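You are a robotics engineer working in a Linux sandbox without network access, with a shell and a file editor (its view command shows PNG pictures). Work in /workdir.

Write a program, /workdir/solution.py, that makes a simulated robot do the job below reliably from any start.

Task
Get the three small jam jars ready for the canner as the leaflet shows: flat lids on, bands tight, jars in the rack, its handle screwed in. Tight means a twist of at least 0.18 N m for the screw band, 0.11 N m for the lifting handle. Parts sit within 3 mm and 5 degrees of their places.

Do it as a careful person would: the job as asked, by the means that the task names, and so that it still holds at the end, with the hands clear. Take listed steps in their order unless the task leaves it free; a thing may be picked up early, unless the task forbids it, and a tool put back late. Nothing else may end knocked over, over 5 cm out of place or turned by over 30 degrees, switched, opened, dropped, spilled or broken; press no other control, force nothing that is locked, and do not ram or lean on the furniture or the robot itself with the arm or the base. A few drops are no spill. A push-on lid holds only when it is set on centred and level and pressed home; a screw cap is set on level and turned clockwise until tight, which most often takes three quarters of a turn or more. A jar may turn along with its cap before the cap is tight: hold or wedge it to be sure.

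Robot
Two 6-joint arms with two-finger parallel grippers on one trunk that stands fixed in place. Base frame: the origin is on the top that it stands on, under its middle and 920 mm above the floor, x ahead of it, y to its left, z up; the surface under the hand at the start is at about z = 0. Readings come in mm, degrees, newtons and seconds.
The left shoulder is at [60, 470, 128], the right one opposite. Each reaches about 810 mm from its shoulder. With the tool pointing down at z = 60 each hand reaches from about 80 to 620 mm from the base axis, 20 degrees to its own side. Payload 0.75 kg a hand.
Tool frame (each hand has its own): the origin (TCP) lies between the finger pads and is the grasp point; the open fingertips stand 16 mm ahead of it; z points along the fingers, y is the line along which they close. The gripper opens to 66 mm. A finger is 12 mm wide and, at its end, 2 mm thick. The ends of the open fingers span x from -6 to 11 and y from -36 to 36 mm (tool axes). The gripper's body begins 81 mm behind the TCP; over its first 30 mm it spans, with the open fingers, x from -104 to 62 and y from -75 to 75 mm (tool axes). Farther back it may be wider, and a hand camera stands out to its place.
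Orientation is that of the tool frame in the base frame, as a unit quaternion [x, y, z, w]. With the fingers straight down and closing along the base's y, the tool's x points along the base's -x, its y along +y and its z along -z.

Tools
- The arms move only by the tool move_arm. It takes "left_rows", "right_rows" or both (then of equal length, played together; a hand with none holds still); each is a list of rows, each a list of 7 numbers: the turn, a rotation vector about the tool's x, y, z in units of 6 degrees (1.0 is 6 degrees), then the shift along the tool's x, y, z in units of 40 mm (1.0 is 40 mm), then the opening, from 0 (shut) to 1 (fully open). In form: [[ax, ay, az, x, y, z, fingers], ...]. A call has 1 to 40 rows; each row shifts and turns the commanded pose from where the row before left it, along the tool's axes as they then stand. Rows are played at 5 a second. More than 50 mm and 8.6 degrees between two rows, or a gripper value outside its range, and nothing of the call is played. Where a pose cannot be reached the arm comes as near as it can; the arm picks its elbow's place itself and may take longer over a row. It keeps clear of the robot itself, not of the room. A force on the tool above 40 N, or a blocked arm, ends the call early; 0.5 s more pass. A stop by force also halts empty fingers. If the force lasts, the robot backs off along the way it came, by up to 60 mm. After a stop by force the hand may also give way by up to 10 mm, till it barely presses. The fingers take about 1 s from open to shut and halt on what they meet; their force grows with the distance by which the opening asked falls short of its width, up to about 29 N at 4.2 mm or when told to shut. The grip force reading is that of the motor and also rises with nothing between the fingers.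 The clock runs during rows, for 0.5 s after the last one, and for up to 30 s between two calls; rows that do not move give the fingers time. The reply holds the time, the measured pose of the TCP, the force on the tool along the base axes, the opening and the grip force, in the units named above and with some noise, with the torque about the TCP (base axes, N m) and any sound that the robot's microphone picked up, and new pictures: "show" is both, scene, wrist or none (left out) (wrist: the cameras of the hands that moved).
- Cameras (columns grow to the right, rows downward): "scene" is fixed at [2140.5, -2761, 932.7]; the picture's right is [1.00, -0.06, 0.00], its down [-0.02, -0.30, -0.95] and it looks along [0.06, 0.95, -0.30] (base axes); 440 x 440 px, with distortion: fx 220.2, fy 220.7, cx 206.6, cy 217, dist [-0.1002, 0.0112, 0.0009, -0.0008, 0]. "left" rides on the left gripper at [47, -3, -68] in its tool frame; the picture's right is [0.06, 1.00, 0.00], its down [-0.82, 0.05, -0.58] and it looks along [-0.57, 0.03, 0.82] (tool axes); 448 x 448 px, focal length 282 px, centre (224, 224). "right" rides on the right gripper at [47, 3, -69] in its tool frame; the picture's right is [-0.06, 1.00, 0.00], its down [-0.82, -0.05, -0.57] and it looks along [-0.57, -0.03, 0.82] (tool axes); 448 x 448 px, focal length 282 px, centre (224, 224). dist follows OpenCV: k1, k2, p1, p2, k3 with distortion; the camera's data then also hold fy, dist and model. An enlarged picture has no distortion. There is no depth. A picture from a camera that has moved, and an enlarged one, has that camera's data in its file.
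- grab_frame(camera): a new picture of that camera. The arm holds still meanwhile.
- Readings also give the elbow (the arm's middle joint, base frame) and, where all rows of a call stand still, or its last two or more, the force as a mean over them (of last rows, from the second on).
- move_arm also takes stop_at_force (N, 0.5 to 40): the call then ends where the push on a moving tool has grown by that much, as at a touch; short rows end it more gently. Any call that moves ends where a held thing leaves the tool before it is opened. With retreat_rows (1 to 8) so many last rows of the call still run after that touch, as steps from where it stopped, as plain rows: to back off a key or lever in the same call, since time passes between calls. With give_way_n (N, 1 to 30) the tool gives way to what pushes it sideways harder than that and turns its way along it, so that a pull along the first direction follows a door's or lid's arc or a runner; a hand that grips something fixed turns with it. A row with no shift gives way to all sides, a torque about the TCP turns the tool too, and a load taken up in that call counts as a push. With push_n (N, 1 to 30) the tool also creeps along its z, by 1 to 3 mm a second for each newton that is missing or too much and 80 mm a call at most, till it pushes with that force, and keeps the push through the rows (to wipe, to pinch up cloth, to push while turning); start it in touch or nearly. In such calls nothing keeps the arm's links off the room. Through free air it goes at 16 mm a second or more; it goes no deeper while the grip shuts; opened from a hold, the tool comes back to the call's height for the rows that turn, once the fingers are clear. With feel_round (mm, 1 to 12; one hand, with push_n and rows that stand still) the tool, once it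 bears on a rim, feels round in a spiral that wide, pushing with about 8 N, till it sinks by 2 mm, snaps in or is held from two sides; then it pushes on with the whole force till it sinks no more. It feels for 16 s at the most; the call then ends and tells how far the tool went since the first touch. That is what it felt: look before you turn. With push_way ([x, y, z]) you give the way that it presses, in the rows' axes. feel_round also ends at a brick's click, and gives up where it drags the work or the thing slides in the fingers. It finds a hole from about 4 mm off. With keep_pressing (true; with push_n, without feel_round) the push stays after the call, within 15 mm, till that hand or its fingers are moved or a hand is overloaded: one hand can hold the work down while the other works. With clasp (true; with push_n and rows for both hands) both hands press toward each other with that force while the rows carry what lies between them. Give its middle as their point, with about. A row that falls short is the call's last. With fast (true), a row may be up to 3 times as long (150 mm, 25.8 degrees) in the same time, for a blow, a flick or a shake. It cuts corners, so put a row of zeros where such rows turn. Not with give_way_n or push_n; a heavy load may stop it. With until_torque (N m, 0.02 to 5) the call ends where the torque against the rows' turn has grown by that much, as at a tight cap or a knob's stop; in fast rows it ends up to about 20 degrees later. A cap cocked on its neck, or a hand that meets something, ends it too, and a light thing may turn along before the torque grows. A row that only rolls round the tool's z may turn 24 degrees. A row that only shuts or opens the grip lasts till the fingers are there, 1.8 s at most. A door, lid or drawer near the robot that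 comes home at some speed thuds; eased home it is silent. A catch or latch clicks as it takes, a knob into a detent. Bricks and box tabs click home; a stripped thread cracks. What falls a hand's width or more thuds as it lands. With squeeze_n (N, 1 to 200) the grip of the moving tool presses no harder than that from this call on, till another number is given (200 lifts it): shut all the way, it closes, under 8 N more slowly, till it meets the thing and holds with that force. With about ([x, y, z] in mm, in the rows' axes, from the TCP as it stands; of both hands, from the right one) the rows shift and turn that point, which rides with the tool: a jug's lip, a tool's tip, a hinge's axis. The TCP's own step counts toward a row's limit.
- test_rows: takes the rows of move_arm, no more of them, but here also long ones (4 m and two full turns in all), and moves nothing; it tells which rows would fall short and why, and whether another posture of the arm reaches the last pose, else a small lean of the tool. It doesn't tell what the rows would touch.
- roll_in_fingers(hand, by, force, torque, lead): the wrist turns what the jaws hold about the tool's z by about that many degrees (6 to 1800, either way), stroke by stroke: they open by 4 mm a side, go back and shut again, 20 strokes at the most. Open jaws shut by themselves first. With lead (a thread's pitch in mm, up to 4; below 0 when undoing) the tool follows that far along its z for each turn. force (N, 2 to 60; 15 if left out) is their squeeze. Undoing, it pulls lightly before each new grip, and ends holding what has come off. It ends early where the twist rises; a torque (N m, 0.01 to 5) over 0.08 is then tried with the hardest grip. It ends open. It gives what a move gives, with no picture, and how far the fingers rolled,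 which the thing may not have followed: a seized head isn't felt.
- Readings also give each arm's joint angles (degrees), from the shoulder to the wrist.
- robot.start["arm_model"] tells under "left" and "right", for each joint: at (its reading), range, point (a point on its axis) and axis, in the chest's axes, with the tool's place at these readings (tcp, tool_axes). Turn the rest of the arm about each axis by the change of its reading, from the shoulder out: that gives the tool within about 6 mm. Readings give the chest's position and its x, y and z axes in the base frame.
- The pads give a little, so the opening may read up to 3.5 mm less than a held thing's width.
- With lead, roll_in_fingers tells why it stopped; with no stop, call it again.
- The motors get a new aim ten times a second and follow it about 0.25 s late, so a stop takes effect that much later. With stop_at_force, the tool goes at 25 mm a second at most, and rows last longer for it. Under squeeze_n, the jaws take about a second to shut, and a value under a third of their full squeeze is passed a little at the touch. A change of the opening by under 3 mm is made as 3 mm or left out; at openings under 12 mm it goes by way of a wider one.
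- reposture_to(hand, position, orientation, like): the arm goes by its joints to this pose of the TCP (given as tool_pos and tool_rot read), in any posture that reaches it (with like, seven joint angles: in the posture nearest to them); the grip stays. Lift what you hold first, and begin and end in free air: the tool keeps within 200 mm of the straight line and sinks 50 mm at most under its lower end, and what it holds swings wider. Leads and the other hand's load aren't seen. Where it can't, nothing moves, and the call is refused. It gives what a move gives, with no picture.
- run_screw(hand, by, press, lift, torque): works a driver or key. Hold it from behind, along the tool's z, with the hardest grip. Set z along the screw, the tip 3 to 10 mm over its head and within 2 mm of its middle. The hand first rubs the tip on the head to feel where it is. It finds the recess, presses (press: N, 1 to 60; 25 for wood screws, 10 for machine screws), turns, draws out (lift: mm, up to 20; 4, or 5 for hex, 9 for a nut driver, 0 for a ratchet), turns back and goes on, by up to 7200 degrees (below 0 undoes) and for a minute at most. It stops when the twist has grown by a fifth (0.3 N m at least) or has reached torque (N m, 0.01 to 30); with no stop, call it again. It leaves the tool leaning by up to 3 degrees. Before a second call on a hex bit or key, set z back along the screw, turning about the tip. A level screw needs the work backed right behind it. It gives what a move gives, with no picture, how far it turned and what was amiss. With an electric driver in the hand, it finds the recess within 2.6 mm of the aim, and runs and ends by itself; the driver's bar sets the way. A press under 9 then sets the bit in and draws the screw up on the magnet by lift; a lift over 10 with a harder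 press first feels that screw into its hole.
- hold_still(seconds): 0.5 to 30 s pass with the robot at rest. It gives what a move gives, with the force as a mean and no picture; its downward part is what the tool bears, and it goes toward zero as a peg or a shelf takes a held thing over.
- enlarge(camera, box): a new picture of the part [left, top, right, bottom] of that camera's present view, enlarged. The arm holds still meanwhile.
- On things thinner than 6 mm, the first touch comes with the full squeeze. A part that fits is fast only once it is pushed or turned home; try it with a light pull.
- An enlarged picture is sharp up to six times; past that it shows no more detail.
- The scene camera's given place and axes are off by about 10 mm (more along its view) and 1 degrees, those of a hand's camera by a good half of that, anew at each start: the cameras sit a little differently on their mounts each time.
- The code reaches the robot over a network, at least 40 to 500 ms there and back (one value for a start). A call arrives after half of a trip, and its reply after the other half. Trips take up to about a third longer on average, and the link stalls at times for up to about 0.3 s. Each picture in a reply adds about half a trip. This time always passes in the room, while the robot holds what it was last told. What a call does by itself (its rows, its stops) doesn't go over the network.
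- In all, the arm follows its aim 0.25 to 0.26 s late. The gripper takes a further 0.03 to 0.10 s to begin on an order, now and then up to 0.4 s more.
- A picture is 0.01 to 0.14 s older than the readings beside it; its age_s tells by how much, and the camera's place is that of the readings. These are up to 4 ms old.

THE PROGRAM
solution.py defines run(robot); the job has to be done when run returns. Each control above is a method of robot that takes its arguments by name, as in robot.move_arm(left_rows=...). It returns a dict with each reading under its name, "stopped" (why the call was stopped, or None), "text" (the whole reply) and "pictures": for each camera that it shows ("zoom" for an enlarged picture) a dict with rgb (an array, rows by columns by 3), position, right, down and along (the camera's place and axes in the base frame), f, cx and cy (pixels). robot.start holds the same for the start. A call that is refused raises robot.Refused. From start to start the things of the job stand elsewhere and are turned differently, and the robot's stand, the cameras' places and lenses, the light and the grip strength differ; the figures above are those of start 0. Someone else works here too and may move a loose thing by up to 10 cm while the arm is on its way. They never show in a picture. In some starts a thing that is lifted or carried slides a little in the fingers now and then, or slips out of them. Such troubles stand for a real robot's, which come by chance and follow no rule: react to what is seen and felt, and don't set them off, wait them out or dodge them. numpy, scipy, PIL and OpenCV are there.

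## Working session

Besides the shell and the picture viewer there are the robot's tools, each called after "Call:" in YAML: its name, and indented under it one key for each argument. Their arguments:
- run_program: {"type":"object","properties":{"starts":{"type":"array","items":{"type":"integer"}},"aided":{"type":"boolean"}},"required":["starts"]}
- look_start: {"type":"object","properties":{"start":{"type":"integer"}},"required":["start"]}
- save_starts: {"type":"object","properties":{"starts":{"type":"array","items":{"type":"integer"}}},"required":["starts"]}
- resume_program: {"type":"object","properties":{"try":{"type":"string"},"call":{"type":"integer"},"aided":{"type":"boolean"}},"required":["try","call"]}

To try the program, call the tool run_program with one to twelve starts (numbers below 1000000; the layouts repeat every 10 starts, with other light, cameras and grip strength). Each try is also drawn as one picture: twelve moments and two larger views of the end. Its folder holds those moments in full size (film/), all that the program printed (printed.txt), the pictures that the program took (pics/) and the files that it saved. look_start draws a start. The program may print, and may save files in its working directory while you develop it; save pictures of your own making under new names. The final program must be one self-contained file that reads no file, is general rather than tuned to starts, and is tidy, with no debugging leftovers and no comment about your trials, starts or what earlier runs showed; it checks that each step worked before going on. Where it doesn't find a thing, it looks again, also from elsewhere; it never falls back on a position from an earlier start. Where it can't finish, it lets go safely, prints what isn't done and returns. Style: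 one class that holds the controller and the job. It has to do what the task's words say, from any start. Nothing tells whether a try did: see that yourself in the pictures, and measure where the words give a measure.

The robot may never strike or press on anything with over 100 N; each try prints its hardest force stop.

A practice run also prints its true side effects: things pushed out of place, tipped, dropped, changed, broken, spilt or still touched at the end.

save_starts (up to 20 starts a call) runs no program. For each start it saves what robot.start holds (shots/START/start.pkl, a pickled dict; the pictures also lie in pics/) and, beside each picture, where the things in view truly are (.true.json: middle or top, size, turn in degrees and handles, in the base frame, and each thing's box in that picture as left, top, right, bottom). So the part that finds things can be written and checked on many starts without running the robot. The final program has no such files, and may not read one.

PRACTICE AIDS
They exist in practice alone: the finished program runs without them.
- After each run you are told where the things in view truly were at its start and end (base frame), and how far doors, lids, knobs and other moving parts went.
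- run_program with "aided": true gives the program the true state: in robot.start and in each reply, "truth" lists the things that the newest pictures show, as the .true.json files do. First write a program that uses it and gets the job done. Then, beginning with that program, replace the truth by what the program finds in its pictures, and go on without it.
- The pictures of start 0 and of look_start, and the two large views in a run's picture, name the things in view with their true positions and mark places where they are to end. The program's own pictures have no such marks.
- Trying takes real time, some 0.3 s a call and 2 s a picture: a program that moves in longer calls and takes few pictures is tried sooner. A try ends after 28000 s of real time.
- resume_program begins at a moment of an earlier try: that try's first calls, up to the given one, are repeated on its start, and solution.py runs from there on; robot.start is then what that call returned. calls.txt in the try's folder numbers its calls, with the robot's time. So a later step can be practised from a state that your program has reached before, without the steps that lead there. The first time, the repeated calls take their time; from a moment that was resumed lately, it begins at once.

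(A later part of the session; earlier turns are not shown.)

```bash
cd /workdir && cat src/a_geo.py src/b_kin.py src/c_cal.py
```

```text
"""Gets three jam jars ready for the canner: jars into the rack, lids, bands, lifting handle."""
import contextlib
import itertools
from types import SimpleNamespace

import cv2
import numpy as np
from scipy.spatial import Delaunay
from scipy.spatial.distance import cdist
from scipy.spatial.transform import Rotation

# Lengths are in mm, angles in radians; a pose is a 4 x 4 matrix in the base frame.
DEG = np.pi / 180
UP = np.array([0.0, 0.0, 1.0])
HANDS = ("left", "right")
OTHER = {"left": "right", "right": "left"}
FULL_OPENING = 66.0


# ---------------------------------------------------------------- geometry

def turn(vector):
    return cv2.Rodrigues(np.asarray(vector, float))[0]


def turn_vector(rotation):
    return Rotation.from_matrix(rotation).as_rotvec()


def pose(rotation, position):
    frame = np.eye(4)
    frame[:3, :3], frame[:3, 3] = rotation, position
    return frame


def inverse(frame):
    return pose(frame[:3, :3].T, -frame[:3, :3].T @ frame[:3, 3])


def apply(frame, points):
    return np.asarray(points) @ frame[:3, :3].T + frame[:3, 3]


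def shifted(frame, offset):
    return pose(frame[:3, :3], frame[:3, 3] + offset)


def nudged(frame, step):
    """The frame shifted by step[:3] and turned about its own origin by step[3:] (base axes)."""
    return pose(turn(step[3:]) @ frame[:3, :3], frame[:3, 3] + step[:3])


def difference(frame, reference):
    return np.r_[frame[:3, 3] - reference[:3, 3], turn_vector(frame[:3, :3] @ reference[:3, :3].T)]


def swung(frame, point, vector):
    """The frame turned about an axis through a point."""
    rotation = turn(vector)
    return pose(rotation, point - rotation @ point) @ frame


def unit(vector):
    return np.asarray(vector, float) / max(np.linalg.norm(vector), 1e-9)


def wrap(angle):
    return (angle + np.pi) % (2 * np.pi) - np.pi


def angle_between(a, b):
    return np.arctan2(np.linalg.norm(np.cross(a, b)), np.dot(a, b))


def turn_between(a, b):
    """Rotation vector of the shortest turn that takes direction a to direction b."""
    return unit(np.cross(a, b)) * angle_between(a, b)


def level(azimuth):
    return np.array([np.cos(azimuth), np.sin(azimuth), 0.0])


def azimuth_of(vector):
    return np.arctan2(vector[1], vector[0])


def pointing(azimuth, lean=0.0, roll=0.0):
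    """Fingers down, leaning out towards the azimuth; unrolled, the camera looks that way too."""
    return turn([0, 0, azimuth]) @ turn([0, -lean, 0]) @ np.diag([-1.0, 1, -1]) @ turn([0, 0, roll])


# ---------------------------------------------------------------- arm kinematics

JOINTS = [0, 1, 3, 4, 5, 6]
# An arm's errors: joint offsets, place of its foot, camera mount, sag of three joints by gravity.
OFFSETS, FOOT, MOUNT, SAG = slice(0, 6), slice(6, 12), slice(12, 18), slice(18, 21)
ERROR_SPREAD = np.r_[np.array([1.5, 1, 1, 5, 2.5, 1.5]) * DEG, [4, 4, 1.5], [0.3 * DEG] * 3,
                     [6, 6, 6], [1.5 * DEG] * 3, [0.4 * DEG] * 3]


def new_arm(start, hand):
    model = start["arm_model"][hand]
    chest = pose(Rotation.from_matrix(np.transpose(start["chest axes"])).as_matrix(),
                 start["chest position"])
    axes = np.array(model["axis"])[JOINTS] @ chest[:3, :3].T
    tool_axes = Rotation.from_matrix(np.transpose(model["tool_axes"])).as_matrix()
    arm = SimpleNamespace(
        at=np.array(model["at"])[JOINTS] * DEG, limits=np.array(model["range"])[JOINTS] * DEG,
        points=apply(chest, np.array(model["point"])[JOINTS]),
        axes=axes / np.linalg.norm(axes, axis=1)[:, None],
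        tool=chest @ pose(tool_axes, model["tcp"]), errors=np.zeros(len(ERROR_SPREAD)))
    arm.shoulder = arm.points[1]
    arm.mount = inverse(arm.tool) @ stated_camera(start["pictures"][hand])
    arm.lens, arm.frame_size = lens_of(start["pictures"][hand]), len(start["pictures"][hand]["rgb"])
    return arm


def chain(arm, joints):
    """Pose of the tool, and a point on and the direction of each joint's axis."""
    frame, points, axes = np.eye(4), [], []
    for point, axis, angle in zip(arm.points, arm.axes, joints - arm.at):
        points.append(frame[:3, :3] @ point + frame[:3, 3])
        axes.append(frame[:3, :3] @ axis)
        rotation = turn(axis * angle)
        frame = frame @ pose(rotation, point - rotation @ point)
    return frame @ arm.tool, np.array(points), np.array(axes)


def gravity_levers(arm, joints):
    """How far the hand's weight acts from each joint's axis, in forearm lengths."""
    tool, points, axes = chain(arm, joints)
    return np.cross(axes, apply(tool, [0, 0, -110]) - points)[:, 2] / 300


def true_tool(arm, joints, errors=None):
    """Where the tool really is at these joint readings."""
    errors = arm.errors if errors is None else errors
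    bent = joints + errors[OFFSETS]
    bent[[1, 2, 4]] += errors[SAG] * gravity_levers(arm, joints)[[1, 2, 4]]
    tool = swung(chain(arm, bent)[0], arm.shoulder, errors[FOOT][3:])
    return shifted(tool, errors[FOOT][:3])


def true_mount(arm, errors=None):
    return nudged(arm.mount, (arm.errors if errors is None else errors)[MOUNT])


def joints_for(arm, target, guess, as_read=False):
    """Joint readings that put the tool at the target, or None where it is out of reach."""
    joints = np.array(guess, float)
    weights = np.array([1, 1, 1, 200, 200, 200.0])
    for _ in range(40):
        tool, points, axes = chain(arm, joints)
        miss = weights * difference(target, tool if as_read else true_tool(arm, joints))
        if np.abs(miss).max() < 0.02:
            return joints
        slope = weights[:, None] * np.vstack([np.cross(axes, tool[:3, 3] - points).T, axes.T])
        step = np.linalg.solve(slope.T @ slope + 9 * np.eye(6), slope.T @ miss)
        joints = np.clip(joints + step * min(1, 0.4 / np.abs(step).max()), *arm.limits.T)
    return None


def posture_for(arm, target):
    """Rough joint readings for a tool pose, with elbow up and wrist bent down, or None."""
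    elbow, wrist = arm.points[2] - arm.shoulder, arm.points[4] - arm.shoulder
    wanted = apply(target @ inverse(arm.tool), arm.points[4]) - arm.shoulder
    upper, fore = np.linalg.norm(elbow), np.linalg.norm(wrist - elbow)
    if not 150 < np.linalg.norm(wanted) < upper + fore - 8:
        return None

    def angles(reach):
        span = np.linalg.norm(reach)
        rise = np.arcsin(reach[2] / span) + np.arccos((upper ** 2 + span ** 2 - fore ** 2) / (2 * upper * span))
        return np.array([azimuth_of(reach), rise, np.arccos((upper ** 2 + fore ** 2 - span ** 2) / (2 * upper * fore))])

    joints = np.r_[wrap(arm.at[:3] + angles(wrist) - angles(wanted)), 0, 0, 0]
    joints[0] = wrap(arm.at[0] + arm.axes[0, 2] * (azimuth_of(wanted) - azimuth_of(wrist)))
    straight, _, axes = chain(arm, joints)
    basis = np.c_[axes[3], axes[4], np.cross(axes[3], axes[4])]
    rest = basis.T @ target[:3, :3] @ straight[:3, :3].T @ basis
    joints[3:] = (np.arctan2(rest[1, 0], -rest[2, 0]), np.arccos(np.clip(rest[0, 0], -1, 1)),
                  np.arctan2(rest[0, 1], rest[0, 2]) * np.sign(axes[3] @ axes[5]))
    return joints - arm.errors[OFFSETS]


def strain(arm, target):
    """How awkward a tool pose is for the arm; infinite where it cannot be worked in."""
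    joints = posture_for(arm, target)
    if joints is None:
        return np.inf
    spare = np.minimum(joints - arm.limits[:, 0], arm.limits[:, 1] - joints).min()
    if spare < 5 * DEG or joints[4] < 15 * DEG or abs(joints[3]) > 135 * DEG:
        return np.inf
    return (np.exp(-spare / (10 * DEG)) + np.exp((25 * DEG - joints[2]) / (9 * DEG))
            + np.exp((15 * DEG - joints[4]) / (12 * DEG)) + 0.3 * joints[3] ** 2 + 0.03 * joints[5] ** 2)


def downwards(arm):
    """Change of the joint commands that adds a straight push down, for a mm of the tool's way."""
    tool, points, axes = chain(arm, arm.joints)
    levers = np.cross(axes, tool[:3, 3] - points)[:, 2]
    return -levers / (levers @ levers)


def clockwise(arm):
    """The joint motion that rolls a tool that points down clockwise, seen from above."""
    return np.eye(6)[5] * np.sign(arm.axes[5] @ arm.tool[:3, 2])


# ---------------------------------------------------------------- cameras and self-calibration

MAP_CORNER, MAP_SIZE = np.array([-200.0, -620.0]), (780, 1240)    # the top, at 1 pixel a mm


def stated_camera(picture):
    axes = np.transpose([picture["right"], picture["down"], picture["along"]])
    return pose(Rotation.from_matrix(axes).as_matrix(), picture["position"])


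def lens_of(picture):
    return np.array([[picture["f"], 0, picture["cx"] - 0.5], [0, picture["f"], picture["cy"] - 0.5], [0, 0, 1]])


def project(view, points):
    local = apply(inverse(view.camera), points) @ view.lens.T
    return local[..., :2] / np.maximum(local[..., 2:], 1e-3)


def rays(view, pixels):
    pixels = np.asarray(pixels, float)
    flat = np.concatenate([pixels, np.ones(pixels.shape[:-1] + (1,))], -1)
    return flat @ np.linalg.inv(view.lens).T @ view.camera[:3, :3].T


def on_plane(view, pixels, height):
    ray, eye = rays(view, pixels), view.camera[:3, 3]
    return eye + ray * (height - eye[2]) / ray[..., 2:]


def from_above(view, image, height, corner, size, scale=1.0):
    """The image as a map of the level plane at that height: columns along x, rows along y."""
    to_camera = inverse(view.camera)[:3] @ np.array(
        [[scale, 0, corner[0]], [0, scale, corner[1]], [0, 0, height], [0, 0, 1]])
    flat = cv2.warpPerspective(image, view.lens @ to_camera, size,
                               flags=cv2.INTER_LINEAR | cv2.WARP_INVERSE_MAP)
    depth = (to_camera[2, 0] * np.arange(size[0]) + to_camera[2, 2]
             + to_camera[2, 1] * np.arange(size[1])[:, None])
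    flat[depth <= 0] = 0
    return flat


def speckle_map(view):
    """The top's grain as this view shows it from above, and where that is usable."""
    grey = cv2.cvtColor(view.rgb, cv2.COLOR_RGB2GRAY).astype(np.float32)
    lit = cv2.GaussianBlur(grey, (0, 0), 2) > 0.3 * np.percentile(grey, 75)
    lit = cv2.erode(lit.astype(np.uint8), np.ones((7, 7)), borderValue=0)
    flat = from_above(view, np.log(grey + 10), 0, MAP_CORNER, MAP_SIZE)
    flat = cv2.GaussianBlur(flat, (0, 0), 0.8) - cv2.GaussianBlur(flat, (0, 0), 4)
    flat /= np.sqrt(cv2.GaussianBlur(flat * flat, (0, 0), 6)) + 0.01
    near = np.zeros(MAP_SIZE[::-1], np.uint8)
    eye = view.camera[:3, 3]
    cv2.circle(near, tuple(int(c) for c in eye[:2] - MAP_CORNER), int(1.25 * eye[2]), 1, -1)
    usable = cv2.erode(from_above(view, lit, 0, MAP_CORNER, MAP_SIZE) & near, np.ones((21, 21)))
    return np.clip(128 + 45 * flat, 0, 255).astype(np.uint8), usable


def grain_matches(views, rough):
    """Pixel pairs that show the same spot of the top: by features if rough, else by tracking."""
    maps = [speckle_map(view) for view in views]
    if rough:
        sift = cv2.SIFT_create(2000)
        features = [sift.detectAndCompute(*flat) for flat in maps]
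    matches = []
    for i, j in zip(*np.tril_indices(len(views), -1)):
        common = (maps[i][1] & maps[j][1])[::16, ::16]
        if common.sum() < (40 if rough else 15):
            continue
        if rough:
            a, b = feature_pairs(features[i], features[j])
        else:
            a = 16 * np.argwhere(common)[::1 + common.sum() // 120, ::-1].astype(np.float32)
            b, found, misfit = cv2.calcOpticalFlowPyrLK(maps[i][0], maps[j][0], a.copy(), None,
                                                        winSize=(23, 23), maxLevel=0)
            good = (found[:, 0] > 0) & (misfit[:, 0] < 26) & (np.linalg.norm(a - b, axis=1) < 2.5)
            a, b = a[good], b[good]
        if len(a) >= 10:
            matches.append((i, j, *(project(views[k], np.c_[p + MAP_CORNER, np.zeros(len(p))])
                                    for k, p in ((i, a), (j, b)))))
    return matches


def feature_pairs(first, second):
    if min(len(first[0]), len(second[0])) < 15:
        return [], []
    pairs = np.array([first[0][best.queryIdx].pt + second[0][best.trainIdx].pt for best, other
                      in cv2.BFMatcher().knnMatch(first[1], second[1], k=2)
                      if best.distance < 0.8 * other.distance]).reshape(-1, 4)
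    pairs = pairs[np.linalg.norm(pairs[:, :2] - pairs[:, 2:], axis=1) < 130]
    if len(pairs) < 15:
        return [], []
    mapping, agree = cv2.findHomography(pairs[:, :2], pairs[:, 2:], cv2.RANSAC, 1.5)
    if mapping is None or agree.sum() < 15:
        return [], []
    pairs = pairs[agree[:, 0] > 0]
    pairs = pairs[::1 + len(pairs) // 60]
    return pairs[:, :2], pairs[:, 2:]


def transfer(first, second, pixels):
    """Where spots of the top in the first view fall in the second, and the slope of that
    against a nudge of either camera."""
    spots = on_plane(first, pixels, 0)
    ray, sight = spots - first.camera[:3, 3], spots - second.camera[:3, 3]
    to_image = second.lens @ second.camera[:3, :3].T
    image = sight @ to_image.T
    seen = image[:, :2] / image[:, 2:]
    by_spot = (to_image[:2] - seen[:, :, None] * to_image[2]) / image[:, 2, None, None]
    by_eye = by_spot.copy()
    by_eye[:, :, 2] -= np.einsum("nak,nk->na", by_spot, ray) / ray[:, 2:]
    return seen, np.concatenate([by_eye, np.cross(ray[:, None], by_eye),
                                 -by_spot, -np.cross(sight[:, None], by_spot)], 2)


def adjust(arms, views, matches, tolerances):
    """Fits both arms' errors, and a little slack for each view, to the matches.
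    Returns for each view how many of its matches agree."""
    count, size = len(views), len(ERROR_SPREAD)
    spread = np.r_[ERROR_SPREAD, ERROR_SPREAD, np.tile([0.15] * 3 + [0.025 * DEG] * 3, count)]
    state = np.r_[arms["left"].errors, arms["right"].errors, np.zeros(6 * count)]
    for tolerance in tolerances:
        chain_rule = np.c_[np.zeros((6 * count, 2 * size)), np.eye(6 * count)]
        for k, view in enumerate(views):
            arm, first = arms[view.hand], size * HANDS.index(view.hand)
            tried = state[first:first + size] + np.vstack([np.zeros(size), 0.01 * np.diag(ERROR_SPREAD)])
            cameras = [true_tool(arm, view.joints, e) @ true_mount(arm, e) for e in tried]
            chain_rule[6 * k:6 * k + 6, first:first + size] = np.transpose(
                [difference(camera, cameras[0]) for camera in cameras[1:]]) / (0.01 * ERROR_SPREAD)
            view.camera = nudged(cameras[0], state[2 * size + 6 * k:][:6])
        normal, pull, support = np.zeros((6 * count, 6 * count)), np.zeros(6 * count), np.zeros(count)
        for i, j, first_pixels, second_pixels in matches:
            seen, slope = transfer(views[i], views[j], first_pixels)
            miss = seen - second_pixels
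            distance = np.linalg.norm(miss, axis=1)
            weighted = slope * (6 / (1 + (distance / tolerance) ** 2) ** 2)[:, None, None]
            both = np.r_[6 * i:6 * i + 6, 6 * j:6 * j + 6]
            normal[np.ix_(both, both)] += weighted.reshape(-1, 12).T @ slope.reshape(-1, 12)
            pull[both] += weighted.reshape(-1, 12).T @ miss.ravel()
            support[[i, j]] += np.sum(distance < 0.6)
        state -= np.linalg.solve(chain_rule.T @ normal @ chain_rule + np.diag(spread ** -2),
                                 chain_rule.T @ pull + state / spread ** 2)
    arms["left"].errors, arms["right"].errors = state[:size], state[size:2 * size]
    return support
```

```bash
cd /workdir && cat src/d_room.py src/e_fit.py src/f_find.py
```

```text
# ---------------------------------------------------------------- the parts, and room for the hands

# A part's frame has its origin in the middle of its foot and z along its axis.
CUP_SPOTS = [48 * level(k * 120 * DEG) for k in range(3)]
RACK_FLOOR, CUP_RIM, BOSS_TOP, STUD_TOP = 8.0, 30.0, 24.0, 33.0
JAM_LEVEL, BOARD_TOP, POST_TOP = 68.0, 10.0, 24.0
WORK_AREA = np.array([[-70.0, -540.0], [460.0, 540.0]])    # the leaflet stands before or behind it
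# The bulk of each thing as cylinders: middle of the foot, radius, height.
BULK = {
    "jar": [(0, 0, 0, 28, 60), (0, 0, 60, 24.3, 16)],
    "lid": [(0, 0, 0, 24.6, 4)],
    "band": [(0, 0, 0, 28.4, 15)],
    "closed jar": [(0, 0, -66, 28, 66), (0, 0, 0, 28.4, 15)],    # goes by the frame of its band
    "handle": [(0, 0, 0, 6.5, 101), (0, 0, 101, 16, 28)],
    "rack": [(0, 0, 0, 85, 7.6), (0, 0, 0, 9, BOSS_TOP)] + [(*spot, 34, CUP_RIM) for spot in CUP_SPOTS],
    "lid post": [(0, 0, -14, 13, 14)],
    "handle holder": [(0, 0, 0, 14.2, 30)],
    "trunk": [(0, 0, 0, 55, 20), (0, 0, 0, 48, 105), (-10, 0, 105, 25, 60), (-35, 0, 165, 25, 500)],
    "arm foot": [(0, 0, 0, 105, 15), (0, 0, 0, 62, 80), (0, 0, 80, 54, 100)],
}


def solids_of(kind, frame):
    """Cylinders in the base frame as rows of foot, axis, radius and height."""
    return np.array([[*apply(frame, piece[:3]), *frame[:3, 2], *piece[3:]] for piece in BULK[kind]])


def distance_to(solids, points):
    """Each point's distance to the nearest solid; negative inside one."""
    feet, axes = solids[:, :3], solids[:, 3:6]
    along = points @ axes.T - np.sum(feet * axes, 1)
    across = np.sqrt(np.maximum(cdist(points, feet, "sqeuclidean") - along ** 2, 0)) - solids[:, 6]
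    beyond = np.maximum(along - solids[:, 7], -along)
    outside = np.hypot(np.maximum(across, 0), np.maximum(beyond, 0))
    return (outside + np.minimum(np.maximum(across, beyond), 0)).min(1, initial=500)


def hidden(solids, points, eye):
    """Which points have a solid between them and the eye."""
    sight = eye - points
    length = np.linalg.norm(sight, axis=1)[:, None]
    shares = np.minimum(np.r_[2:30:4, 30:200:10] / length, 1)
    samples = points[:, None] + shares[:, :, None] * sight[:, None]
    return (distance_to(solids, samples.reshape(-1, 3)).reshape(shares.shape) < -0.5).any(1)


def off_boards(boards, points):
    """Level distance of each point to the nearest board; negative over one."""
    gaps = [(np.abs(apply(inverse(frame), points)[:, :2]) - half).max(1) for frame, half in boards]
    return np.min(gaps + [np.full(len(points), 500)], 0)


def ground_height(boards, point):
    return BOARD_TOP * (off_boards(boards, np.array([point]))[0] < 0)


def box_skin(*ranges):
    grid = np.stack(np.meshgrid(*(np.linspace(low, high, 2 + (high - low) // 20) for low, high in ranges)), -1)
    grid = grid.reshape(-1, 3)
    return grid[np.any((grid == grid.min(0)) | (grid == grid.max(0)), 1)]


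# Points of a hand in its tool frame, each with the distance that it keeps from things.
HAND_BODY = np.vstack(
    [np.pad(box_skin(*box), ((0, 0), (0, 1)), constant_values=7) for box in (
        ((-32, 32), (-75, 75), (-100, -75)), ((25, 66), (-25, 25), (-111, -62)),
        ((-104, -32), (-50, 50), (-140, -95)))] + [[0, 0, z, 48] for z in range(-220, -120, 20)])


def hand_points(opening):
    fingers = [[x * (6 + 14 * share), side * (opening / 2 + y * (2 + 33 * share)), 16 - 71 * share, 1.5 + 3 * share]
               for share in np.linspace(0, 1, 8) for side in (-1, 1) for x in (-1, 0, 1) for y in (0, 1)]
    return np.vstack([fingers, HAND_BODY])


def load_points(kind, held):
    """Points of a held part in the tool frame, as for the hand."""
    rims = [radius * level(angle) + (z + rise) * UP for _, _, z, radius, height in BULK[kind]
            for rise in (0, height / 2, height) for angle in np.arange(10) * np.pi / 5]
    return np.c_[apply(held, rims), np.full(len(rims), 3)]


def arm_points(arm, joints, local):
    """The hand's points and the forearm's in the base frame, with their distances."""
    _, (_, _, elbow, _, wrist, _), _ = chain(arm, joints)
    return np.vstack([np.c_[apply(true_tool(arm, joints), local[:, :3]), local[:, 3]],
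                      np.c_[np.linspace(wrist, elbow, 10), np.full(10, 55)]])


def gaps_in(room, points):
    """How much more than its distance each point has to spare."""
    spots, (x, _, z, margin) = points[:, :3], points.T
    ground = np.minimum(z, np.maximum(z - BOARD_TOP, off_boards(room.boards, spots)))
    leaflet = 0.94 * (np.minimum(x - WORK_AREA[0, 0], WORK_AREA[1, 0] - x) + 0.36 * z)
    gaps = np.min([distance_to(room.solids, spots), 2.5 * ground - 1.5 * np.maximum(margin - 1.5, 0),
                   np.maximum(leaflet, z - 270)], 0) - margin
    if len(room.other) and np.linalg.norm(room.other[:, :3].mean(0) - spots.mean(0)) < 520:
        gaps = np.minimum(gaps, (cdist(spots, room.other[:, :3]) - room.other[:, 3]).min(1) - margin)
    return gaps


# ---------------------------------------------------------------- fitting parts to pictures

# Edges as (x, y, z, radius, weight, side): a circle that is seen all round (side 0), only on
# the camera's side (1) or only on the far side (-1). Walls as (radius, low, high, weight).
# The middle is the height of what is seen best, the size a radius that takes in the edges.
SHAPES = {
    "jar": SimpleNamespace(
        edges=[(0, 0, JAM_LEVEL, 21.4, 1.5, 0), (0, 0, 0.8, 27.6, 0.7, 1), (0, 0, 73.5, 24.2, 0.4, -1)],
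        walls=[(28, 4, 54, 1)], middle=50, size=50),
    "lid": SimpleNamespace(edges=[(0, 0, 3.8, 24.6, 1, 0), (0, 0, 4, 9.4, 1, 0)], walls=[], middle=3, size=25),
    "band": SimpleNamespace(
        edges=[(0, 0, 15, 19.9, 1.5, 0), (0, 0, 15, 26.9, 0.6, 0), (0, 0, 13.8, 28.4, 0.8, 0),
               (0, 0, 0, 28.4, 0.6, 1)], walls=[(28.4, 2, 12, 1)], middle=12, size=30),
    "handle": SimpleNamespace(
        edges=[(0, 0, 129, 10.8, 1.5, 0)], walls=[(5, 35, 95, 1.5), (15.5, 106, 122, 0.4)], middle=90, size=60),
    "rack": SimpleNamespace(
        edges=[(0, 0, 7.6, 84.7, 0.7, 0), (0, 0, BOSS_TOP, 9, 1, 0)]
        + [(*spot[:2], CUP_RIM, radius, 1, 0) for spot in CUP_SPOTS for radius in (32, 34)]
        + [(*spot[:2], RACK_FLOOR, 29, 0.7, -1) for spot in CUP_SPOTS]
        + [(*(-58 / 48 * spot[:2]), 7.6, 9.1, 1, 0) for spot in CUP_SPOTS], walls=[], middle=20, size=88),
}
SHAPES["closed jar"] = SHAPES["band"]
NOTHING = np.zeros((0, 8))


def outline(kind, frame, eye):
    """Points on a part's visible edges, with the edges' directions and weights."""
    eye = apply(inverse(frame), eye)
    points, tangents, weights = [], [], []
    for x, y, z, radius, weight, side in SHAPES[kind].edges:
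        angles = np.linspace(0, 2 * np.pi, int(np.clip(2.4 * radius, 30, 90)), endpoint=False)
        outward = np.c_[np.cos(angles), np.sin(angles), 0 * angles]
        rim = [x, y, z] + radius * outward
        near = np.sum((eye - rim) * outward, 1) >= 0
        seen = (near if side > 0 or eye[2] < z + 15 else ~near if side < 0 else near | True)
        points.append(rim[seen])
        tangents.append(np.cross(UP, outward[seen]))
        weights.append(np.full(seen.sum(), weight))
    for radius, low, high, weight in SHAPES[kind].walls:
        if np.hypot(*eye[:2]) < 1.3 * radius:
            continue
        for side in (-1, 1):
            angle = azimuth_of(eye) + side * np.arccos(radius / np.hypot(*eye[:2]))
            edge = radius * level(angle) + np.arange(low, high, 2.5)[:, None] * UP
            edge = edge[~hidden(solids_of(kind, np.eye(4))[1:], edge, eye) | (radius > 10)]
            points.append(edge)
            tangents.append(np.tile(UP, (len(edge), 1)))
            weights.append(np.full(len(edge), weight))
    return apply(frame, np.vstack(points)), np.vstack(tangents) @ frame[:3, :3].T, np.concatenate(weights)


def mask_out(view, corners):
    """Marks what lies between these points of the tool frame as not free."""
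    pixels = np.clip(project(view, apply(view.tool, corners)), -2e4, 2e4)
    cv2.fillConvexPoly(view.free, cv2.convexHull(pixels.astype(np.int32)), 0)


def prepare(view):
    """Adds the log tones and the mask of the pixels that the hand's own fingers leave free."""
    view.tones = np.log(view.rgb.astype(np.float32) + 25)
    view.free = np.ones(view.rgb.shape[:2], np.uint8)
    for side in (-1, 1):
        mask_out(view, [[x, side * (view.opening / 2 + y), z] for z, width, thickness in ((17, 7, 4), (-40, 19, 31))
                        for x in (-width, width) for y in (-1, thickness)])
    return view


def edge_profiles(view, kind, frame, reach, screens):
    """For each outline point, how strong an edge lies at each distance across it (in steps of
    about a pixel), and how far a nudge of the part moves the point that way."""
    eye = view.camera[:3, 3]
    points, tangents, weights = outline(kind, frame, eye)
    pixels = project(view, points)
    along = project(view, points + 0.01 * tangents) - pixels
    along /= np.linalg.norm(along, axis=1)[:, None] + 1e-12
    across = along[:, ::-1] * [1, -1]
    shown = cv2.remap(view.free, pixels[None].astype(np.float32), None, cv2.INTER_NEAREST)[0] > 0
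    shown &= (points - eye) @ view.camera[:3, 2] > 20
    if len(screens) and shown.any():
        shown[shown] = ~hidden(screens, points[shown], eye)
    if shown.sum() < 12:
        return None
    points, pixels, along, across = points[shown], pixels[shown], along[shown], across[shown]
    slope = np.stack([np.sum((project(view, points + 0.01 * axis) - pixels) * across, 1) / 0.01
                      for axis in np.eye(3)], 1)
    per_mm = np.median(np.linalg.norm(slope, axis=1))
    step = max(0.5, reach * per_mm / 30)
    tones = cv2.GaussianBlur(view.tones, (0, 0), max(0.6, 0.7 * step))
    spots = pixels[:, None] + step * np.arange(-31, 32)[:, None] * across[:, None]
    strip = sum(cv2.remap(tones, (spots + k * max(1, 0.5 * per_mm) * along[:, None]).astype(np.float32),
                          None, cv2.INTER_LINEAR, borderMode=cv2.BORDER_REPLICATE) for k in range(-2, 3)) / 5
    change = np.linalg.norm(strip[:, 2:] - strip[:, :-2], axis=2) / min(step, 1)
    ridge = np.maximum(change - 0.8 * cv2.blur(change, (9, 1)), 0)
    return SimpleNamespace(strength=ridge / (ridge + 0.06), points=points, slope=slope / step,
                           weights=weights[shown], share=weights[shown].sum() / weights.sum())


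def edge_value(edges, steps, blur):
    """Mean edge strength under the outline after each of these steps, less their unlikeliness."""
    table = cv2.GaussianBlur(edges.strength, (0, 1), blur, sigmaY=1e-3)
    table[:, [0, -1]] = table.mean()
    spots = np.clip(np.rint(steps @ edges.slope.T + 30), 0, 60).astype(int)
    return table[np.arange(len(table)), spots] @ edges.weights - 0.003 * np.sum((steps + edges.state) ** 2, 1)


def climb(edges, step):
    """Draws the outline on to the edges near it. Returns the value reached and the step."""
    for width in (3, 2.5, 2, 2, 1.5, 1.5, 1.2, 1.2, 1.2, 1.2):
        miss = np.arange(-30, 31) - (edges.slope @ step)[:, None]
        near = edges.strength ** 2 * np.exp(-0.5 * (miss / width) ** 2)
        gain = 150 * edges.weights / (near.sum(1) + 0.05 * width) / width ** 2
        step = step + np.linalg.solve(edges.slope.T * (gain * near.sum(1)) @ edges.slope + np.eye(6),
                                      1.3 * edges.slope.T @ (gain * np.sum(near * miss, 1)) - step - edges.state)
    return edge_value(edges, step[None], 0.6)[0], step


def fit_part(views, kind, guess, shift_spread, turn_spread, screens=NOTHING, axes=np.eye(3), pivot=None):
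    """Fits a part's edges to the views, where the screens do not hide them. The spreads say how
    far it may be from the guess, along and about the axes. Returns its frame and a score."""
    spread = np.zeros((6, 6))
    spread[:3, :3], spread[3:, 3:] = axes * shift_spread, axes * turn_spread
    middle = pose(np.eye(3), (SHAPES[kind].middle if pivot is None else pivot) * UP)
    state, frame = np.zeros(6), guess
    reach = 2.2 * max(shift_spread) + 25 * max(turn_spread) + 2
    draws = np.random.default_rng(0).normal(size=(1500, 6))
    for stage, reach in enumerate([reach, max(reach / 3, 2.5), 2.0, 1.5]):
        profiles = [p for p in (edge_profiles(view, kind, frame, reach, screens) for view in views) if p]
        if not profiles:
            return guess, 0.0
        strength, points, slope, weights = (np.concatenate([getattr(p, name) for p in profiles])
                                            for name in ("strength", "points", "slope", "weights"))
        slope = np.c_[slope, np.cross(points - (frame @ middle)[:3, 3], slope)] @ spread
        edges = SimpleNamespace(strength=strength, slope=slope, weights=weights / weights.sum(), state=state)
        starts = np.zeros((1, 6))
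        if stage < 2:
            scatter = np.linalg.inv(np.eye(6) + slope.T @ slope / len(slope) / 8 ** 2)
            starts = np.vstack([starts, draws @ np.linalg.cholesky(scatter).T])
            starts = starts[np.argsort(-edge_value(edges, starts, 1.5))[:4]]
        score, step = max((climb(edges, start) for start in starts), key=lambda result: result[0])
        state = state + step
        frame = nudged(guess @ middle, spread @ state) @ inverse(middle)
    return frame, score * min(1, 4 * max(p.share for p in profiles))


def closer_fit(views, kind, guess, screens):
    """The best fit near the guess. A jar or a band stands level unless a tilt fits clearly better."""
    if kind == "rack":
        return fit_part(views, kind, guess, [3, 3, 1], [0.003, 0.003, 0.05], screens)
    if angle_between(guess[:3, 2], UP) > 50 * DEG:
        return fit_part(views, kind, guess, [3, 3, 3], [0.1, 0.1, 0], screens, guess[:3, :3])
    middle = apply(guess, SHAPES[kind].middle * UP)
    upright = swung(guess, middle, turn_between(guess[:3, 2], UP))
    fits = [fit_part(views, kind, upright, [3, 3, 2.5], [0.003, 0.003, 0], screens)]
    leans = [swung(upright, middle, 13 * DEG * level(k * 72 * DEG)) for k in range(5 * (kind != "handle"))]
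    for start in [guess] + leans:
        frame, score = fit_part(views, kind, start, [3, 3, 2.5], [0.1, 0.1, 0], screens)
        fits.append((frame, score - 0.03))
    return max(fits, key=lambda fit: fit[1])


# ---------------------------------------------------------------- finding parts

CELL = 1.5
GRID = WORK_AREA[0] - 30, tuple(int(count) for count in (np.ptp(WORK_AREA, axis=0) + 60) / CELL)


def colours(view):
    """How jam-coloured, how red and how smooth each pixel is, from 0 to 1."""
    red, green, blue = cv2.split(cv2.GaussianBlur(np.log(view.rgb.astype(np.float32) + 6), (0, 0), 1))
    purple, warm = (tone - np.median(tone[view.free > 0]) for tone in (red + blue - 2 * green, red - green))
    grey = view.tones.mean(2)
    grain = np.abs(cv2.GaussianBlur(grey, (0, 0), 0.8) - cv2.GaussianBlur(grey, (0, 0), 2.5))
    grain = cv2.medianBlur(np.clip(grain * 2000, 0, 255).astype(np.uint8), 9).astype(np.float32)
    bright = red - np.median(red[view.free > 0])
    return np.clip(cv2.merge([purple / 0.25 - 0.3, np.minimum(warm / 0.3 - 1, bright / 0.3 + 1.5),
                              1 - grain / float(np.percentile(grain[view.free > 0], 70) + 1)]), 0, 1)


def sight_weight(view, height):
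    """How well a view shows each cell of a level plane."""
    (corner, size), eye = GRID, view.camera[:3, 3]
    x, y = (np.float32(corner[k] - eye[k]) + CELL * np.arange(size[k], dtype=np.float32) for k in (0, 1))
    drop = float(max(eye[2] - height, 1))
    steepness = drop ** 2 / (drop ** 2 + x ** 2 + y[:, None] ** 2)
    return steepness ** 2 * from_above(view, view.free, height, *GRID, CELL)


def colour_map(views, channel, height, power):
    """For each cell, how well the views agree on one of the colours there at that height."""
    total, seen = 0.0, 0.1 ** power
    for view in views:
        if not hasattr(view, "colours"):
            view.colours = colours(view)
        weight = sight_weight(view, height) ** (power / 2)
        total = total + weight * from_above(view, view.colours[..., channel], height, *GRID, CELL)
        seen = seen + weight
    return total / seen


def ring_map(views, radii, height):
    """For each cell, how well the views agree on circles round it at that height."""
    across, seen = np.zeros((2, *GRID[1][::-1]), np.float32), 0.0
    for view in views:
        weight = sight_weight(view, height)
        flat = cv2.GaussianBlur(from_above(view, view.tones, height, *GRID, CELL), (0, 0), 0.7)
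        dx, dy = (cv2.Sobel(flat, -1, *order) / 8 for order in ((1, 0), (0, 1)))
        xx, yy, xy = (cv2.transform(a * b, np.ones((1, 3))) for a, b in ((dx, dx), (dy, dy), (dx, dy)))
        across += np.array([xx - yy, 2 * xy]) * cv2.erode(weight, np.ones((5, 5))) / (xx + yy + 0.02 ** 2)
        seen = seen + weight
    span = int(max(radii) / CELL) + 3
    y, x = CELL * np.mgrid[-span:span + 1, -span:span + 1]
    rings = [np.exp(-0.5 * ((np.hypot(x, y) - radius) / 1.1) ** 2) for radius in radii]
    rings = sum(ring / ring.sum() for ring in rings) / len(rings)
    total = sum(cv2.filter2D(field, -1, rings * wave(2 * np.arctan2(y, x)))
                for field, wave in zip(across, (np.cos, np.sin)))
    return total / (cv2.filter2D(seen, -1, rings) + 0.15)


def cell_of(point):
    return tuple(int(round(value)) for value in (np.asarray(point[:2]) - GRID[0]) / CELL)


def peaks(score, floor, count, spacing, taken=NOTHING):
    """Where the map's summits lie that are above the floor and not on a solid, best first."""
    score, found = score.copy(), []
    for solid in taken:
        cv2.circle(score, cell_of(solid), int((solid[6] + 18) / CELL), 0, -1)
    while score.max() > floor and len(found) < count:
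        row, column = np.unravel_index(score.argmax(), score.shape)
        found.append(np.r_[GRID[0] + CELL * np.array([column, row]), 0])
        cv2.circle(score, cell_of(found[-1]), int(spacing / CELL), 0, -1)
    return found


def best_views(views, point, count=5):
    """The views that show a point best."""
    def worth(view):
        sight = point - view.camera[:3, 3]
        spots = project(view, point + 20 * np.array([level(angle) for angle in np.arange(6) * np.pi / 3]))
        free = cv2.remap(view.free, spots[None].astype(np.float32), None, cv2.INTER_NEAREST).mean()
        return free * (sight @ view.camera[:3, 2] > 0) * -sight[2] / (sight @ sight)
    return sorted(views, key=worth, reverse=True)[:count]


def find_boards(views, taken):
    """The two boards, as the large smooth patches on the speckled top: frames and half sizes."""
    smooth = (colour_map(views, 2, BOARD_TOP / 2, 4) > 0.7).astype(np.uint8)
    for solid in taken:
        cv2.circle(smooth, cell_of(solid), int((solid[6] + 12) / CELL), 0, -1)
    smooth = cv2.morphologyEx(cv2.morphologyEx(smooth, cv2.MORPH_OPEN, np.ones((3, 3))), cv2.MORPH_CLOSE, np.ones((11, 11)))
    boards = []
    for contour in cv2.findContours(smooth, cv2.RETR_EXTERNAL, cv2.CHAIN_APPROX_SIMPLE)[0]:
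        middle, size, angle = cv2.minAreaRect(contour)
        middle = GRID[0] + CELL * np.array(middle)
        if min(size) * CELL > 110 and np.all((WORK_AREA[0] + 90 < middle) & (middle < WORK_AREA[1] - 90)):
            boards.append((pose(turn(angle * DEG * UP), [*middle, 0]), np.array(size) * CELL / 2 + 6))
    return boards


def lying(kind, middle, azimuth):
    """The frame of a part on its side, with the middle of its axis at that point."""
    rotation = turn(azimuth * UP) @ turn([0, np.pi / 2, 0])
    return pose(rotation, middle - rotation[:, 2] * sum(BULK[kind][-1][2::2]) / 2)


def find_rack(views, taken, yaw):
    """The rack's frame, turned as near to the given yaw as its three cups allow, and its score."""
    fits = []
    for spot in peaks(ring_map(views, (84.7,), 7.6), 0.05, 3, 60, taken):
        near = best_views(views, spot, 4)
        fits += [fit_part(near, "rack", pose(turn((yaw + step * DEG) * UP), spot), [2, 2, 0.5], [0, 0, 0.12])
                 for step in (-45, -15, 15, 45)]
    return max(fits, key=lambda fit: fit[1], default=(None, 0))


def guesses(views, kind, boards, taken):
    """Frames in which a loose part of this kind may be, a list for each likely spot."""
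    def upright(spot, height):
        return pose(np.eye(3), [*spot[:2], height])

    def on_side(spot, radius):
        return [lying(kind, spot + (ground_height(boards, spot) + radius) * UP, angle * DEG)
                for angle in range(0, 360, 30)]

    if kind == "handle":
        standing, fallen = (cv2.GaussianBlur(colour_map(views, 1, height, 1), (0, 0), 5) for height in (128, 20))
        return [[upright(spot, BOARD_TOP)] for spot in peaks(standing, 0.15, 2, 50, taken)]
    if kind == "jar":
        jam = cv2.GaussianBlur(colour_map(views, 0, 30, 1), (0, 0), 9)
        mouths = np.max([ring_map(views, (21.4, 24.5), JAM_LEVEL + rise) for rise in (1, 6, 11)], 0)
        mouths = peaks(mouths, 0.25, 6, 40, taken)
        return [[upright(mouth, ground_height(boards, spot)) for mouth in mouths if np.linalg.norm(mouth - spot) < 30]
                or on_side(spot, 28) for spot in peaks(jam, 0.3, 5, 55, taken)]
    radii, top, feet = ((9.4, 24.6), 3.8, (0, BOARD_TOP, POST_TOP)) if kind == "lid" else ((19.9, 28), 14.5, (0, 5, 10))
    maps = np.array([ring_map(views, radii, top + foot) for foot in feet])
    return [[upright(spot, feet[maps[(slice(None), *cell_of(spot)[::-1])].argmax()])]
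            for spot in peaks(maps.max(0), 0.2, 8, 35, taken)]


def find_loose(views, boards, taken):
    """All that looks like a loose part, as (score, kind, frame), best first and one at a spot."""
    fits = []
    for kind in ("jar", "lid", "band", "handle"):
        for frames in guesses(views, kind, boards, taken):
            near = best_views(views, apply(frames[0], SHAPES[kind].middle * UP))
            tilt = {"jar": 0.15, "band": 0.15}.get(kind, 0.03)
            frame, score = max((fit_part(near, kind, frame, [3, 3, 2], [tilt, tilt, 0], axes=frame[:3, :3])
                                for frame in frames), key=lambda fit: fit[1])
            if np.all((WORK_AREA[0] + 12 < frame[:2, 3]) & (frame[:2, 3] < WORK_AREA[1] - 10)):
                fits.append((score, kind, frame))
    return sorted(fits, key=lambda fit: -fit[0])
```

```bash
cd /workdir && sed -n 1,290p src/m_ctl.py
```

```text
# ---------------------------------------------------------------- controller and job

# How far a joint rests behind its command by friction, and how far gravity pulls it off.
FRICTION_LAG = np.array([0.12, 0.8, 0.22, 0.03, 0.06, 0.05]) * DEG
GRAVITY_LAG = np.array([0, 0.75, 0.33, 0, 0, 0]) * DEG
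# Reach, azimuth inwards, height, lean, roll and side tilt (degrees) of the look round, and of rest.
SURVEY = np.array([(200, 5, 330, -8, 0, 0), (190, 45, 330, -8, 0, 0), (190, 90, 330, -8, 0, 0),
                   (300, 78, 300, 0, 0, 0), (320, 55, 250, 5, -15, 14), (340, 35, 310, -14, -50, 0),
                   (310, 35, 250, 0, 60, -12), (300, 45, 290, 15, 150, 0), (270, 55, 300, 0, 70, 0)])
OTHER_SURVEYS = np.array([(0, 0, 0, 0, 0, 0), (15, -12, 10, 6, -10, 0), (10, 8, 15, 8, -25, 0)])
REST = (250, 15, 300)
# How each part is taken: the height on it that lies at a depth in the tool, the opening before
# and with it, the way back to clear it, how far it is lifted, how far over its seat it enters,
# and how far over its seat it is let go.
GRASPS = {
    "jar": SimpleNamespace(height=48, depth=0, open=66, width=54.5, back=49, rise=90, entry=27, release=-1),
    "lid": SimpleNamespace(height=3, depth=12, open=62, width=47.6, back=9, rise=40, entry=9, release=3.5),
    "band": SimpleNamespace(height=11, depth=8, open=66, width=55.1, back=17, rise=40, entry=12, release=-1.5),
    "closed jar": SimpleNamespace(height=11, depth=8, open=66, width=55.1, back=17, rise=90, entry=27, release=-1),
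    "handle": SimpleNamespace(height=116, depth=0, open=48, width=29.8, back=34, rise=75, entry=10, release=-2),
}
# What each part goes on, and how high over that its foot comes to rest before any screwing.
SEATS = {"jar": ("rack", RACK_FLOOR), "lid": ("jar", 74.0), "band": ("lid", -2.3),
         "closed jar": ("rack", RACK_FLOOR + 66), "handle": ("rack", 28.5)}
CUPS, STUD, SPOTS = (0, 1, 2), 3, CUP_SPOTS + [np.zeros(3)]    # the places on the rack
# What may be uppermost at a cup or the stud, and about how high its foot then is.
STACKS = [{"band": 77, "lid": 82, "jar": RACK_FLOOR}] * 3 + [{"handle": 26}]
PITCH = {"closed jar": 4.5, "handle": 1.1}
TWIST = {"closed jar": 0.32, "handle": 0.28}      # N m beyond the wrist's friction; 0.18 and 0.11 are asked
WAIST = 40                                        # how far under its band a jar is held
SEEN = 0.4                                # least score of a fit that is believed


class Setback(Exception):
    """A step did not go as planned."""


def holding(kind, lean):
    """Where a part lies in the tool frame when the fingers take it at a lean to its axis."""
    grasp = GRASPS[kind]
    height = grasp.height + (4 * abs(np.sin(lean)) if grasp.depth else 0)    # the fingertips' corners dip
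    return inverse(pose(pointing(0, lean), height * UP) @ pose(np.eye(3), -grasp.depth * UP))


def new_part(kind, frame):
    return SimpleNamespace(kind=kind, frame=frame, place=None, tight=False)


def backed(tool, distance):
    return shifted(tool, -distance * tool[:3, 2])


def tilt_of(frame):
    return angle_between(frame[:3, 2], UP)


def leans_for(part, steep=False):
    """The angles between the fingers and a part's axis at which it can be taken, in degrees."""
    if tilt_of(part.frame) > 50 * DEG:
        return (45, 55, 35, 65, -45, -55, -35, -65) + (90, -90) * steep
    return (0, 10, -10, 20, -20, 30, -30, 40, 50)[:{"lid": 5, "band": 7}.get(part.kind)]


def middle_of(part):
    return apply(part.frame, SHAPES[part.kind].middle * UP)


class Canner:
    def __init__(self, robot):
        self.robot, self.reply = robot, robot.start
        self.arms = {hand: new_arm(robot.start, hand) for hand in HANDS}
        for hand, arm in self.arms.items():
            self.read(hand)
            arm.command, arm.lag = arm.joints, np.zeros((2, 6))
            arm.opening, arm.load, arm.resting = FULL_OPENING, None, False
        self.body = np.vstack([solids_of("trunk", np.eye(4))] + [
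            solids_of("arm foot", pose(np.eye(3), arm.shoulder * [1, 1, 0])) for arm in self.arms.values()])
        self.rack, self.parts, self.boards, self.stands = None, [], [], NOTHING
        self.draws = np.random.default_rng(0)

    # ------------------------------------------------------------ moving

    def call(self, control, **arguments):
        reply = getattr(self.robot, control)(**arguments)
        if "left_tool_pos" in reply:
            self.reply = reply
            for hand in HANDS:
                self.read(hand)
        return reply

    def read(self, hand):
        """Takes over the joint readings, refined by the reading of the tool's place."""
        arm = self.arms[hand]
        joints = np.array(self.reply[hand + "_joint angles"])[JOINTS] * DEG
        read = pose(chain(arm, joints)[0][:3, :3], self.reply[hand + "_tool_pos"])
        finer = joints_for(arm, read, joints, as_read=True)
        arm.joints = joints if finer is None else finer

    def tool(self, hand):
        return true_tool(self.arms[hand], self.arms[hand].joints)

    def play(self, commands, **options):
        """Plays a list of joint commands for each hand that moves. Tells whether the twist rose."""
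        rows = {}
        for hand, path in commands.items():
            arm = self.arms[hand]
            frames = [chain(arm, joints)[0] for joints in [arm.command, *path]]
            rows[hand] = [[*(turn_vector(step[:3, :3]) / (6 * DEG)).tolist(), *(step[:3, 3] / 40).tolist(),
                           arm.opening / FULL_OPENING]
                          for step in (inverse(a) @ b for a, b in zip(frames, frames[1:]))]
        count = max(map(len, rows.values()))
        for hand in rows:
            rows[hand] += [[0] * 6 + rows[hand][-1][6:]] * (count - len(rows[hand]))
        for first in range(0, count, 40):
            stopped = self.call("move_arm", **{hand + "_rows": rows[hand][first:first + 40] for hand in rows},
                                **options)["stopped"]
            if stopped:
                for arm in self.arms.values():
                    arm.command = arm.joints
                if "torque grew" not in stopped:
                    raise Setback(stopped)
                return True
            for hand, path in commands.items():
                self.arms[hand].command = path[:first + 40][-1]
        return False

    def anchor(self, hand):
        """Gives the present command anew as an absolute pose, for rows only add up."""
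        arm = self.arms[hand]
        frame = chain(arm, arm.command)[0]
        with contextlib.suppress(self.robot.Refused):
            self.call("reposture_to", hand=hand, position=frame[:3, 3].tolist(),
                      orientation=Rotation.from_matrix(frame[:3, :3]).as_quat().tolist(),
                      like=np.insert(arm.command / DEG, 2, 0).tolist())

    def posture(self, hand, target):
        arm = self.arms[hand]
        rough = posture_for(arm, target)
        joints = None if rough is None else joints_for(arm, target, rough)
        if joints is None:
            raise Setback("a pose is out of reach")
        return joints

    def sweep(self, hand, start, goal):
        """Postures from the start to the goal, one a row, easing in and out."""
        arm, count = self.arms[hand], 2
        while True:
            path = start + (1 - np.cos(np.linspace(0, np.pi, count + 1)))[:, None] / 2 * (goal - start)
            frames = [chain(arm, joints)[0] for joints in path]
            steps = np.array([difference(b, a) for a, b in zip(frames, frames[1:])])
            excess = max(np.linalg.norm(steps[:, :3], axis=1).max() / 30,
                         np.linalg.norm(steps[:, 3:], axis=1).max() / (6.5 * DEG))
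            if excess <= 1:
                return list(path[1:])
            count = int(np.ceil(count * excess))

    def lead(self, hand, path):
        """Commands that make the joints follow a path in spite of friction and gravity,
        and the way in which each joint goes last."""
        arm = self.arms[hand]
        commands, before, way = [], arm.joints, np.zeros(6)
        for joints in path:
            moving = np.abs(joints - before) > 0.05 * DEG
            way, before = np.where(moving, np.sign(joints - before), way), np.where(moving, joints, before)
            learnt = arm.lag.mean(0) + way * (arm.lag[0] - arm.lag[1]) / 2
            commands.append(joints + way * FRICTION_LAG + GRAVITY_LAG * gravity_levers(arm, joints) + learnt)
        return commands, way

    def drive(self, hand, path, free=True, **options):
        """Takes the joints along a path. In free air, learns from how far short they stop."""
        arm, start = self.arms[hand], self.arms[hand].joints
        commands, way = self.lead(hand, path)
        arm.resting = False
        self.play({hand: commands + commands[-1:]}, **options)
        miss = np.clip(path[-1] - arm.joints, -0.5 * DEG, 0.5 * DEG)
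        if free:
            gain = np.where(np.abs(arm.joints - start) > 0.03 * DEG, 0.3, 0.6)
            arm.lag = np.clip(arm.lag + np.array([way > 0, way < 0]) * gain * miss, -DEG, DEG)

    def glide(self, hand, target, step=12.0, free=True):
        """A straight move that slows down towards its end."""
        arm, start = self.arms[hand], self.tool(hand)
        change = difference(target, start)
        count = np.ceil(1.5 * max(np.linalg.norm(change[:3]) / step, np.linalg.norm(change[3:]) / (5 * DEG), 0.5))
        path = [arm.joints]
        for share in np.sin(np.linspace(0, np.pi / 2, int(count) + 1)[1:]):
            path.append(joints_for(arm, nudged(start, change * share), path[-1]))
            if path[-1] is None:
                raise Setback("a pose is out of reach")
        self.drive(hand, path[1:], free)

    def settle(self, hand, target, tolerance, point=(0, 0, 0)):
        """Corrects until a point of the tool rests at its place in the target pose. The last
        millimetre is made up by the wrist, whose joints stick least."""
        arm = self.arms[hand]
        for attempt in range(8):
            tool = self.tool(hand)
            miss = apply(target, point) - apply(tool, point)
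            aside, askew = np.linalg.norm(miss[:2]), angle_between(tool[:3, 2], target[:3, 2])
            if aside < tolerance and abs(miss[2]) < 1.5 * tolerance and askew < DEG:
                return
            if aside < 1.8 and abs(miss[2]) < 1.5 * tolerance and askew < 0.7 * DEG and tilt_of(tool) > 120 * DEG:
                _, points, axes = chain(arm, arm.joints)
                slope = np.cross(axes[3:5], apply(tool, point) - points[3:5])[:, :2].T
                self.drive(hand, [arm.joints + np.r_[0, 0, 0, np.linalg.solve(slope, miss[:2]), 0]])
            else:
                self.glide(hand, target)
        if np.linalg.norm(apply(target, point) - apply(self.tool(hand), point)) > 3.5:
            raise Setback("the hand is held off its place")

    def relax(self, hand):
        """Stops pressing and twisting, and stays."""
        self.drive(hand, [self.arms[hand].joints])

    def grip(self, hand, opening):
        arm = self.arms[hand]
        arm.opening = opening
        self.play({hand: [arm.command] * 4})

    def grips(self, hand, kind):
        return abs(self.reply[hand + "_opening"] - GRASPS[kind].width) < 3.2

    # ------------------------------------------------------------ planning

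    def solids(self, without=()):
        return np.vstack([self.body, self.stands] + [
            solids_of(part.kind, part.frame) for part in self.parts
            if not any(part is other for other in [*without, *(arm.load for arm in self.arms.values())])])

    def shape_of(self, hand):
        """The points of the hand with what it holds."""
        arm = self.arms[hand]
        if arm.load is None:
            return hand_points(arm.opening)
        return np.vstack([hand_points(GRASPS[arm.load.kind].width), load_points(arm.load.kind, arm.held)])

    def room(self, without=(), other=None):
        """What a hand has to keep clear of: all but the given parts, and the other hand if named."""
        points = arm_points(self.arms[other], self.arms[other].joints, self.shape_of(other)) if other else []
        return SimpleNamespace(solids=self.solids(without), boards=self.boards, other=points)

    def crowding(self, hand, tool, local, room):
        """The cost of a tool pose by how near things are; infinite where they are too near."""
        arm = self.arms[hand]
        joints = posture_for(arm, tool)
        points = arm_points(arm, joints, local)
        points[:len(local), :3] = apply(tool, local[:, :3])
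        gaps = gaps_in(room, points)
        return np.inf if gaps.min() < 0 else 0.25 * np.log1p(np.exp(-gaps / 3).sum() * 3)

    def best_pose(self, hand, kind, held, frame, room, back, rise):
        """The cost and the tool pose of the best way round to have a part at the frame, such that
        the hand can also go back along its fingers and straight up from there."""
        arm, local, options = self.arms[hand], hand_points(GRASPS[kind].open), []
        downhill = azimuth_of(frame[2, :2])
        for spin in downhill + np.arange(0, 360, 10) * DEG:
            tool = frame @ pose(turn(spin * UP), np.zeros(3)) @ inverse(held)
            ways = [backed(tool, back), shifted(tool, rise * UP)]
            if abs(tool[2, 1]) > 0.33 or np.isinf(cost := strain(arm, tool)):
                continue
            cost = max(cost, *(strain(arm, way) for way in ways)) + 12 * tool[2, 1] ** 2
            if np.isfinite(cost):
                options.append((cost + self.crowding(hand, tool, local, room), tool, ways))
        for cost, tool, ways in sorted(options, key=lambda option: option[0]):
            passed = [nudged(tool, share * difference(way, tool)) for way in ways for share in (0.3, 0.6, 1)]
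            if np.isfinite(cost) and all(np.isfinite(self.crowding(hand, step, local, room)) for step in passed):
                return cost, tool
        return np.inf, None

    def pose_at(self, hand, part, held, frame):
        grasp = GRASPS[part.kind]
        return self.best_pose(hand, part.kind, held, frame, self.room(self.stack_of(frame, part)),
                              grasp.back + 25, grasp.rise)

    def stack_of(self, frame, part):
        """The part, and the other parts in line with it when it is at the frame."""
        return [part] + [other for other in self.parts if other is not self.rack
                         and np.linalg.norm(other.frame[:2, 3] - frame[:2, 3]) < 15]

    def plan_transfer(self, part, start, seat):
        """The hand and the hold with which to take a part from one frame to another, or None."""
        best, plan, leans = np.inf, None, leans_for(new_part(part.kind, start))
        for lean, hand in itertools.product(leans, HANDS):
            held, cost = holding(part.kind, lean * DEG), abs(lean - leans[0]) / 35
            for frame in (start, seat):
                cost += self.pose_at(hand, part, held, frame)[0] if cost < best else 0
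            if cost < best:
                best, plan = cost, (hand, held)
        return plan
```

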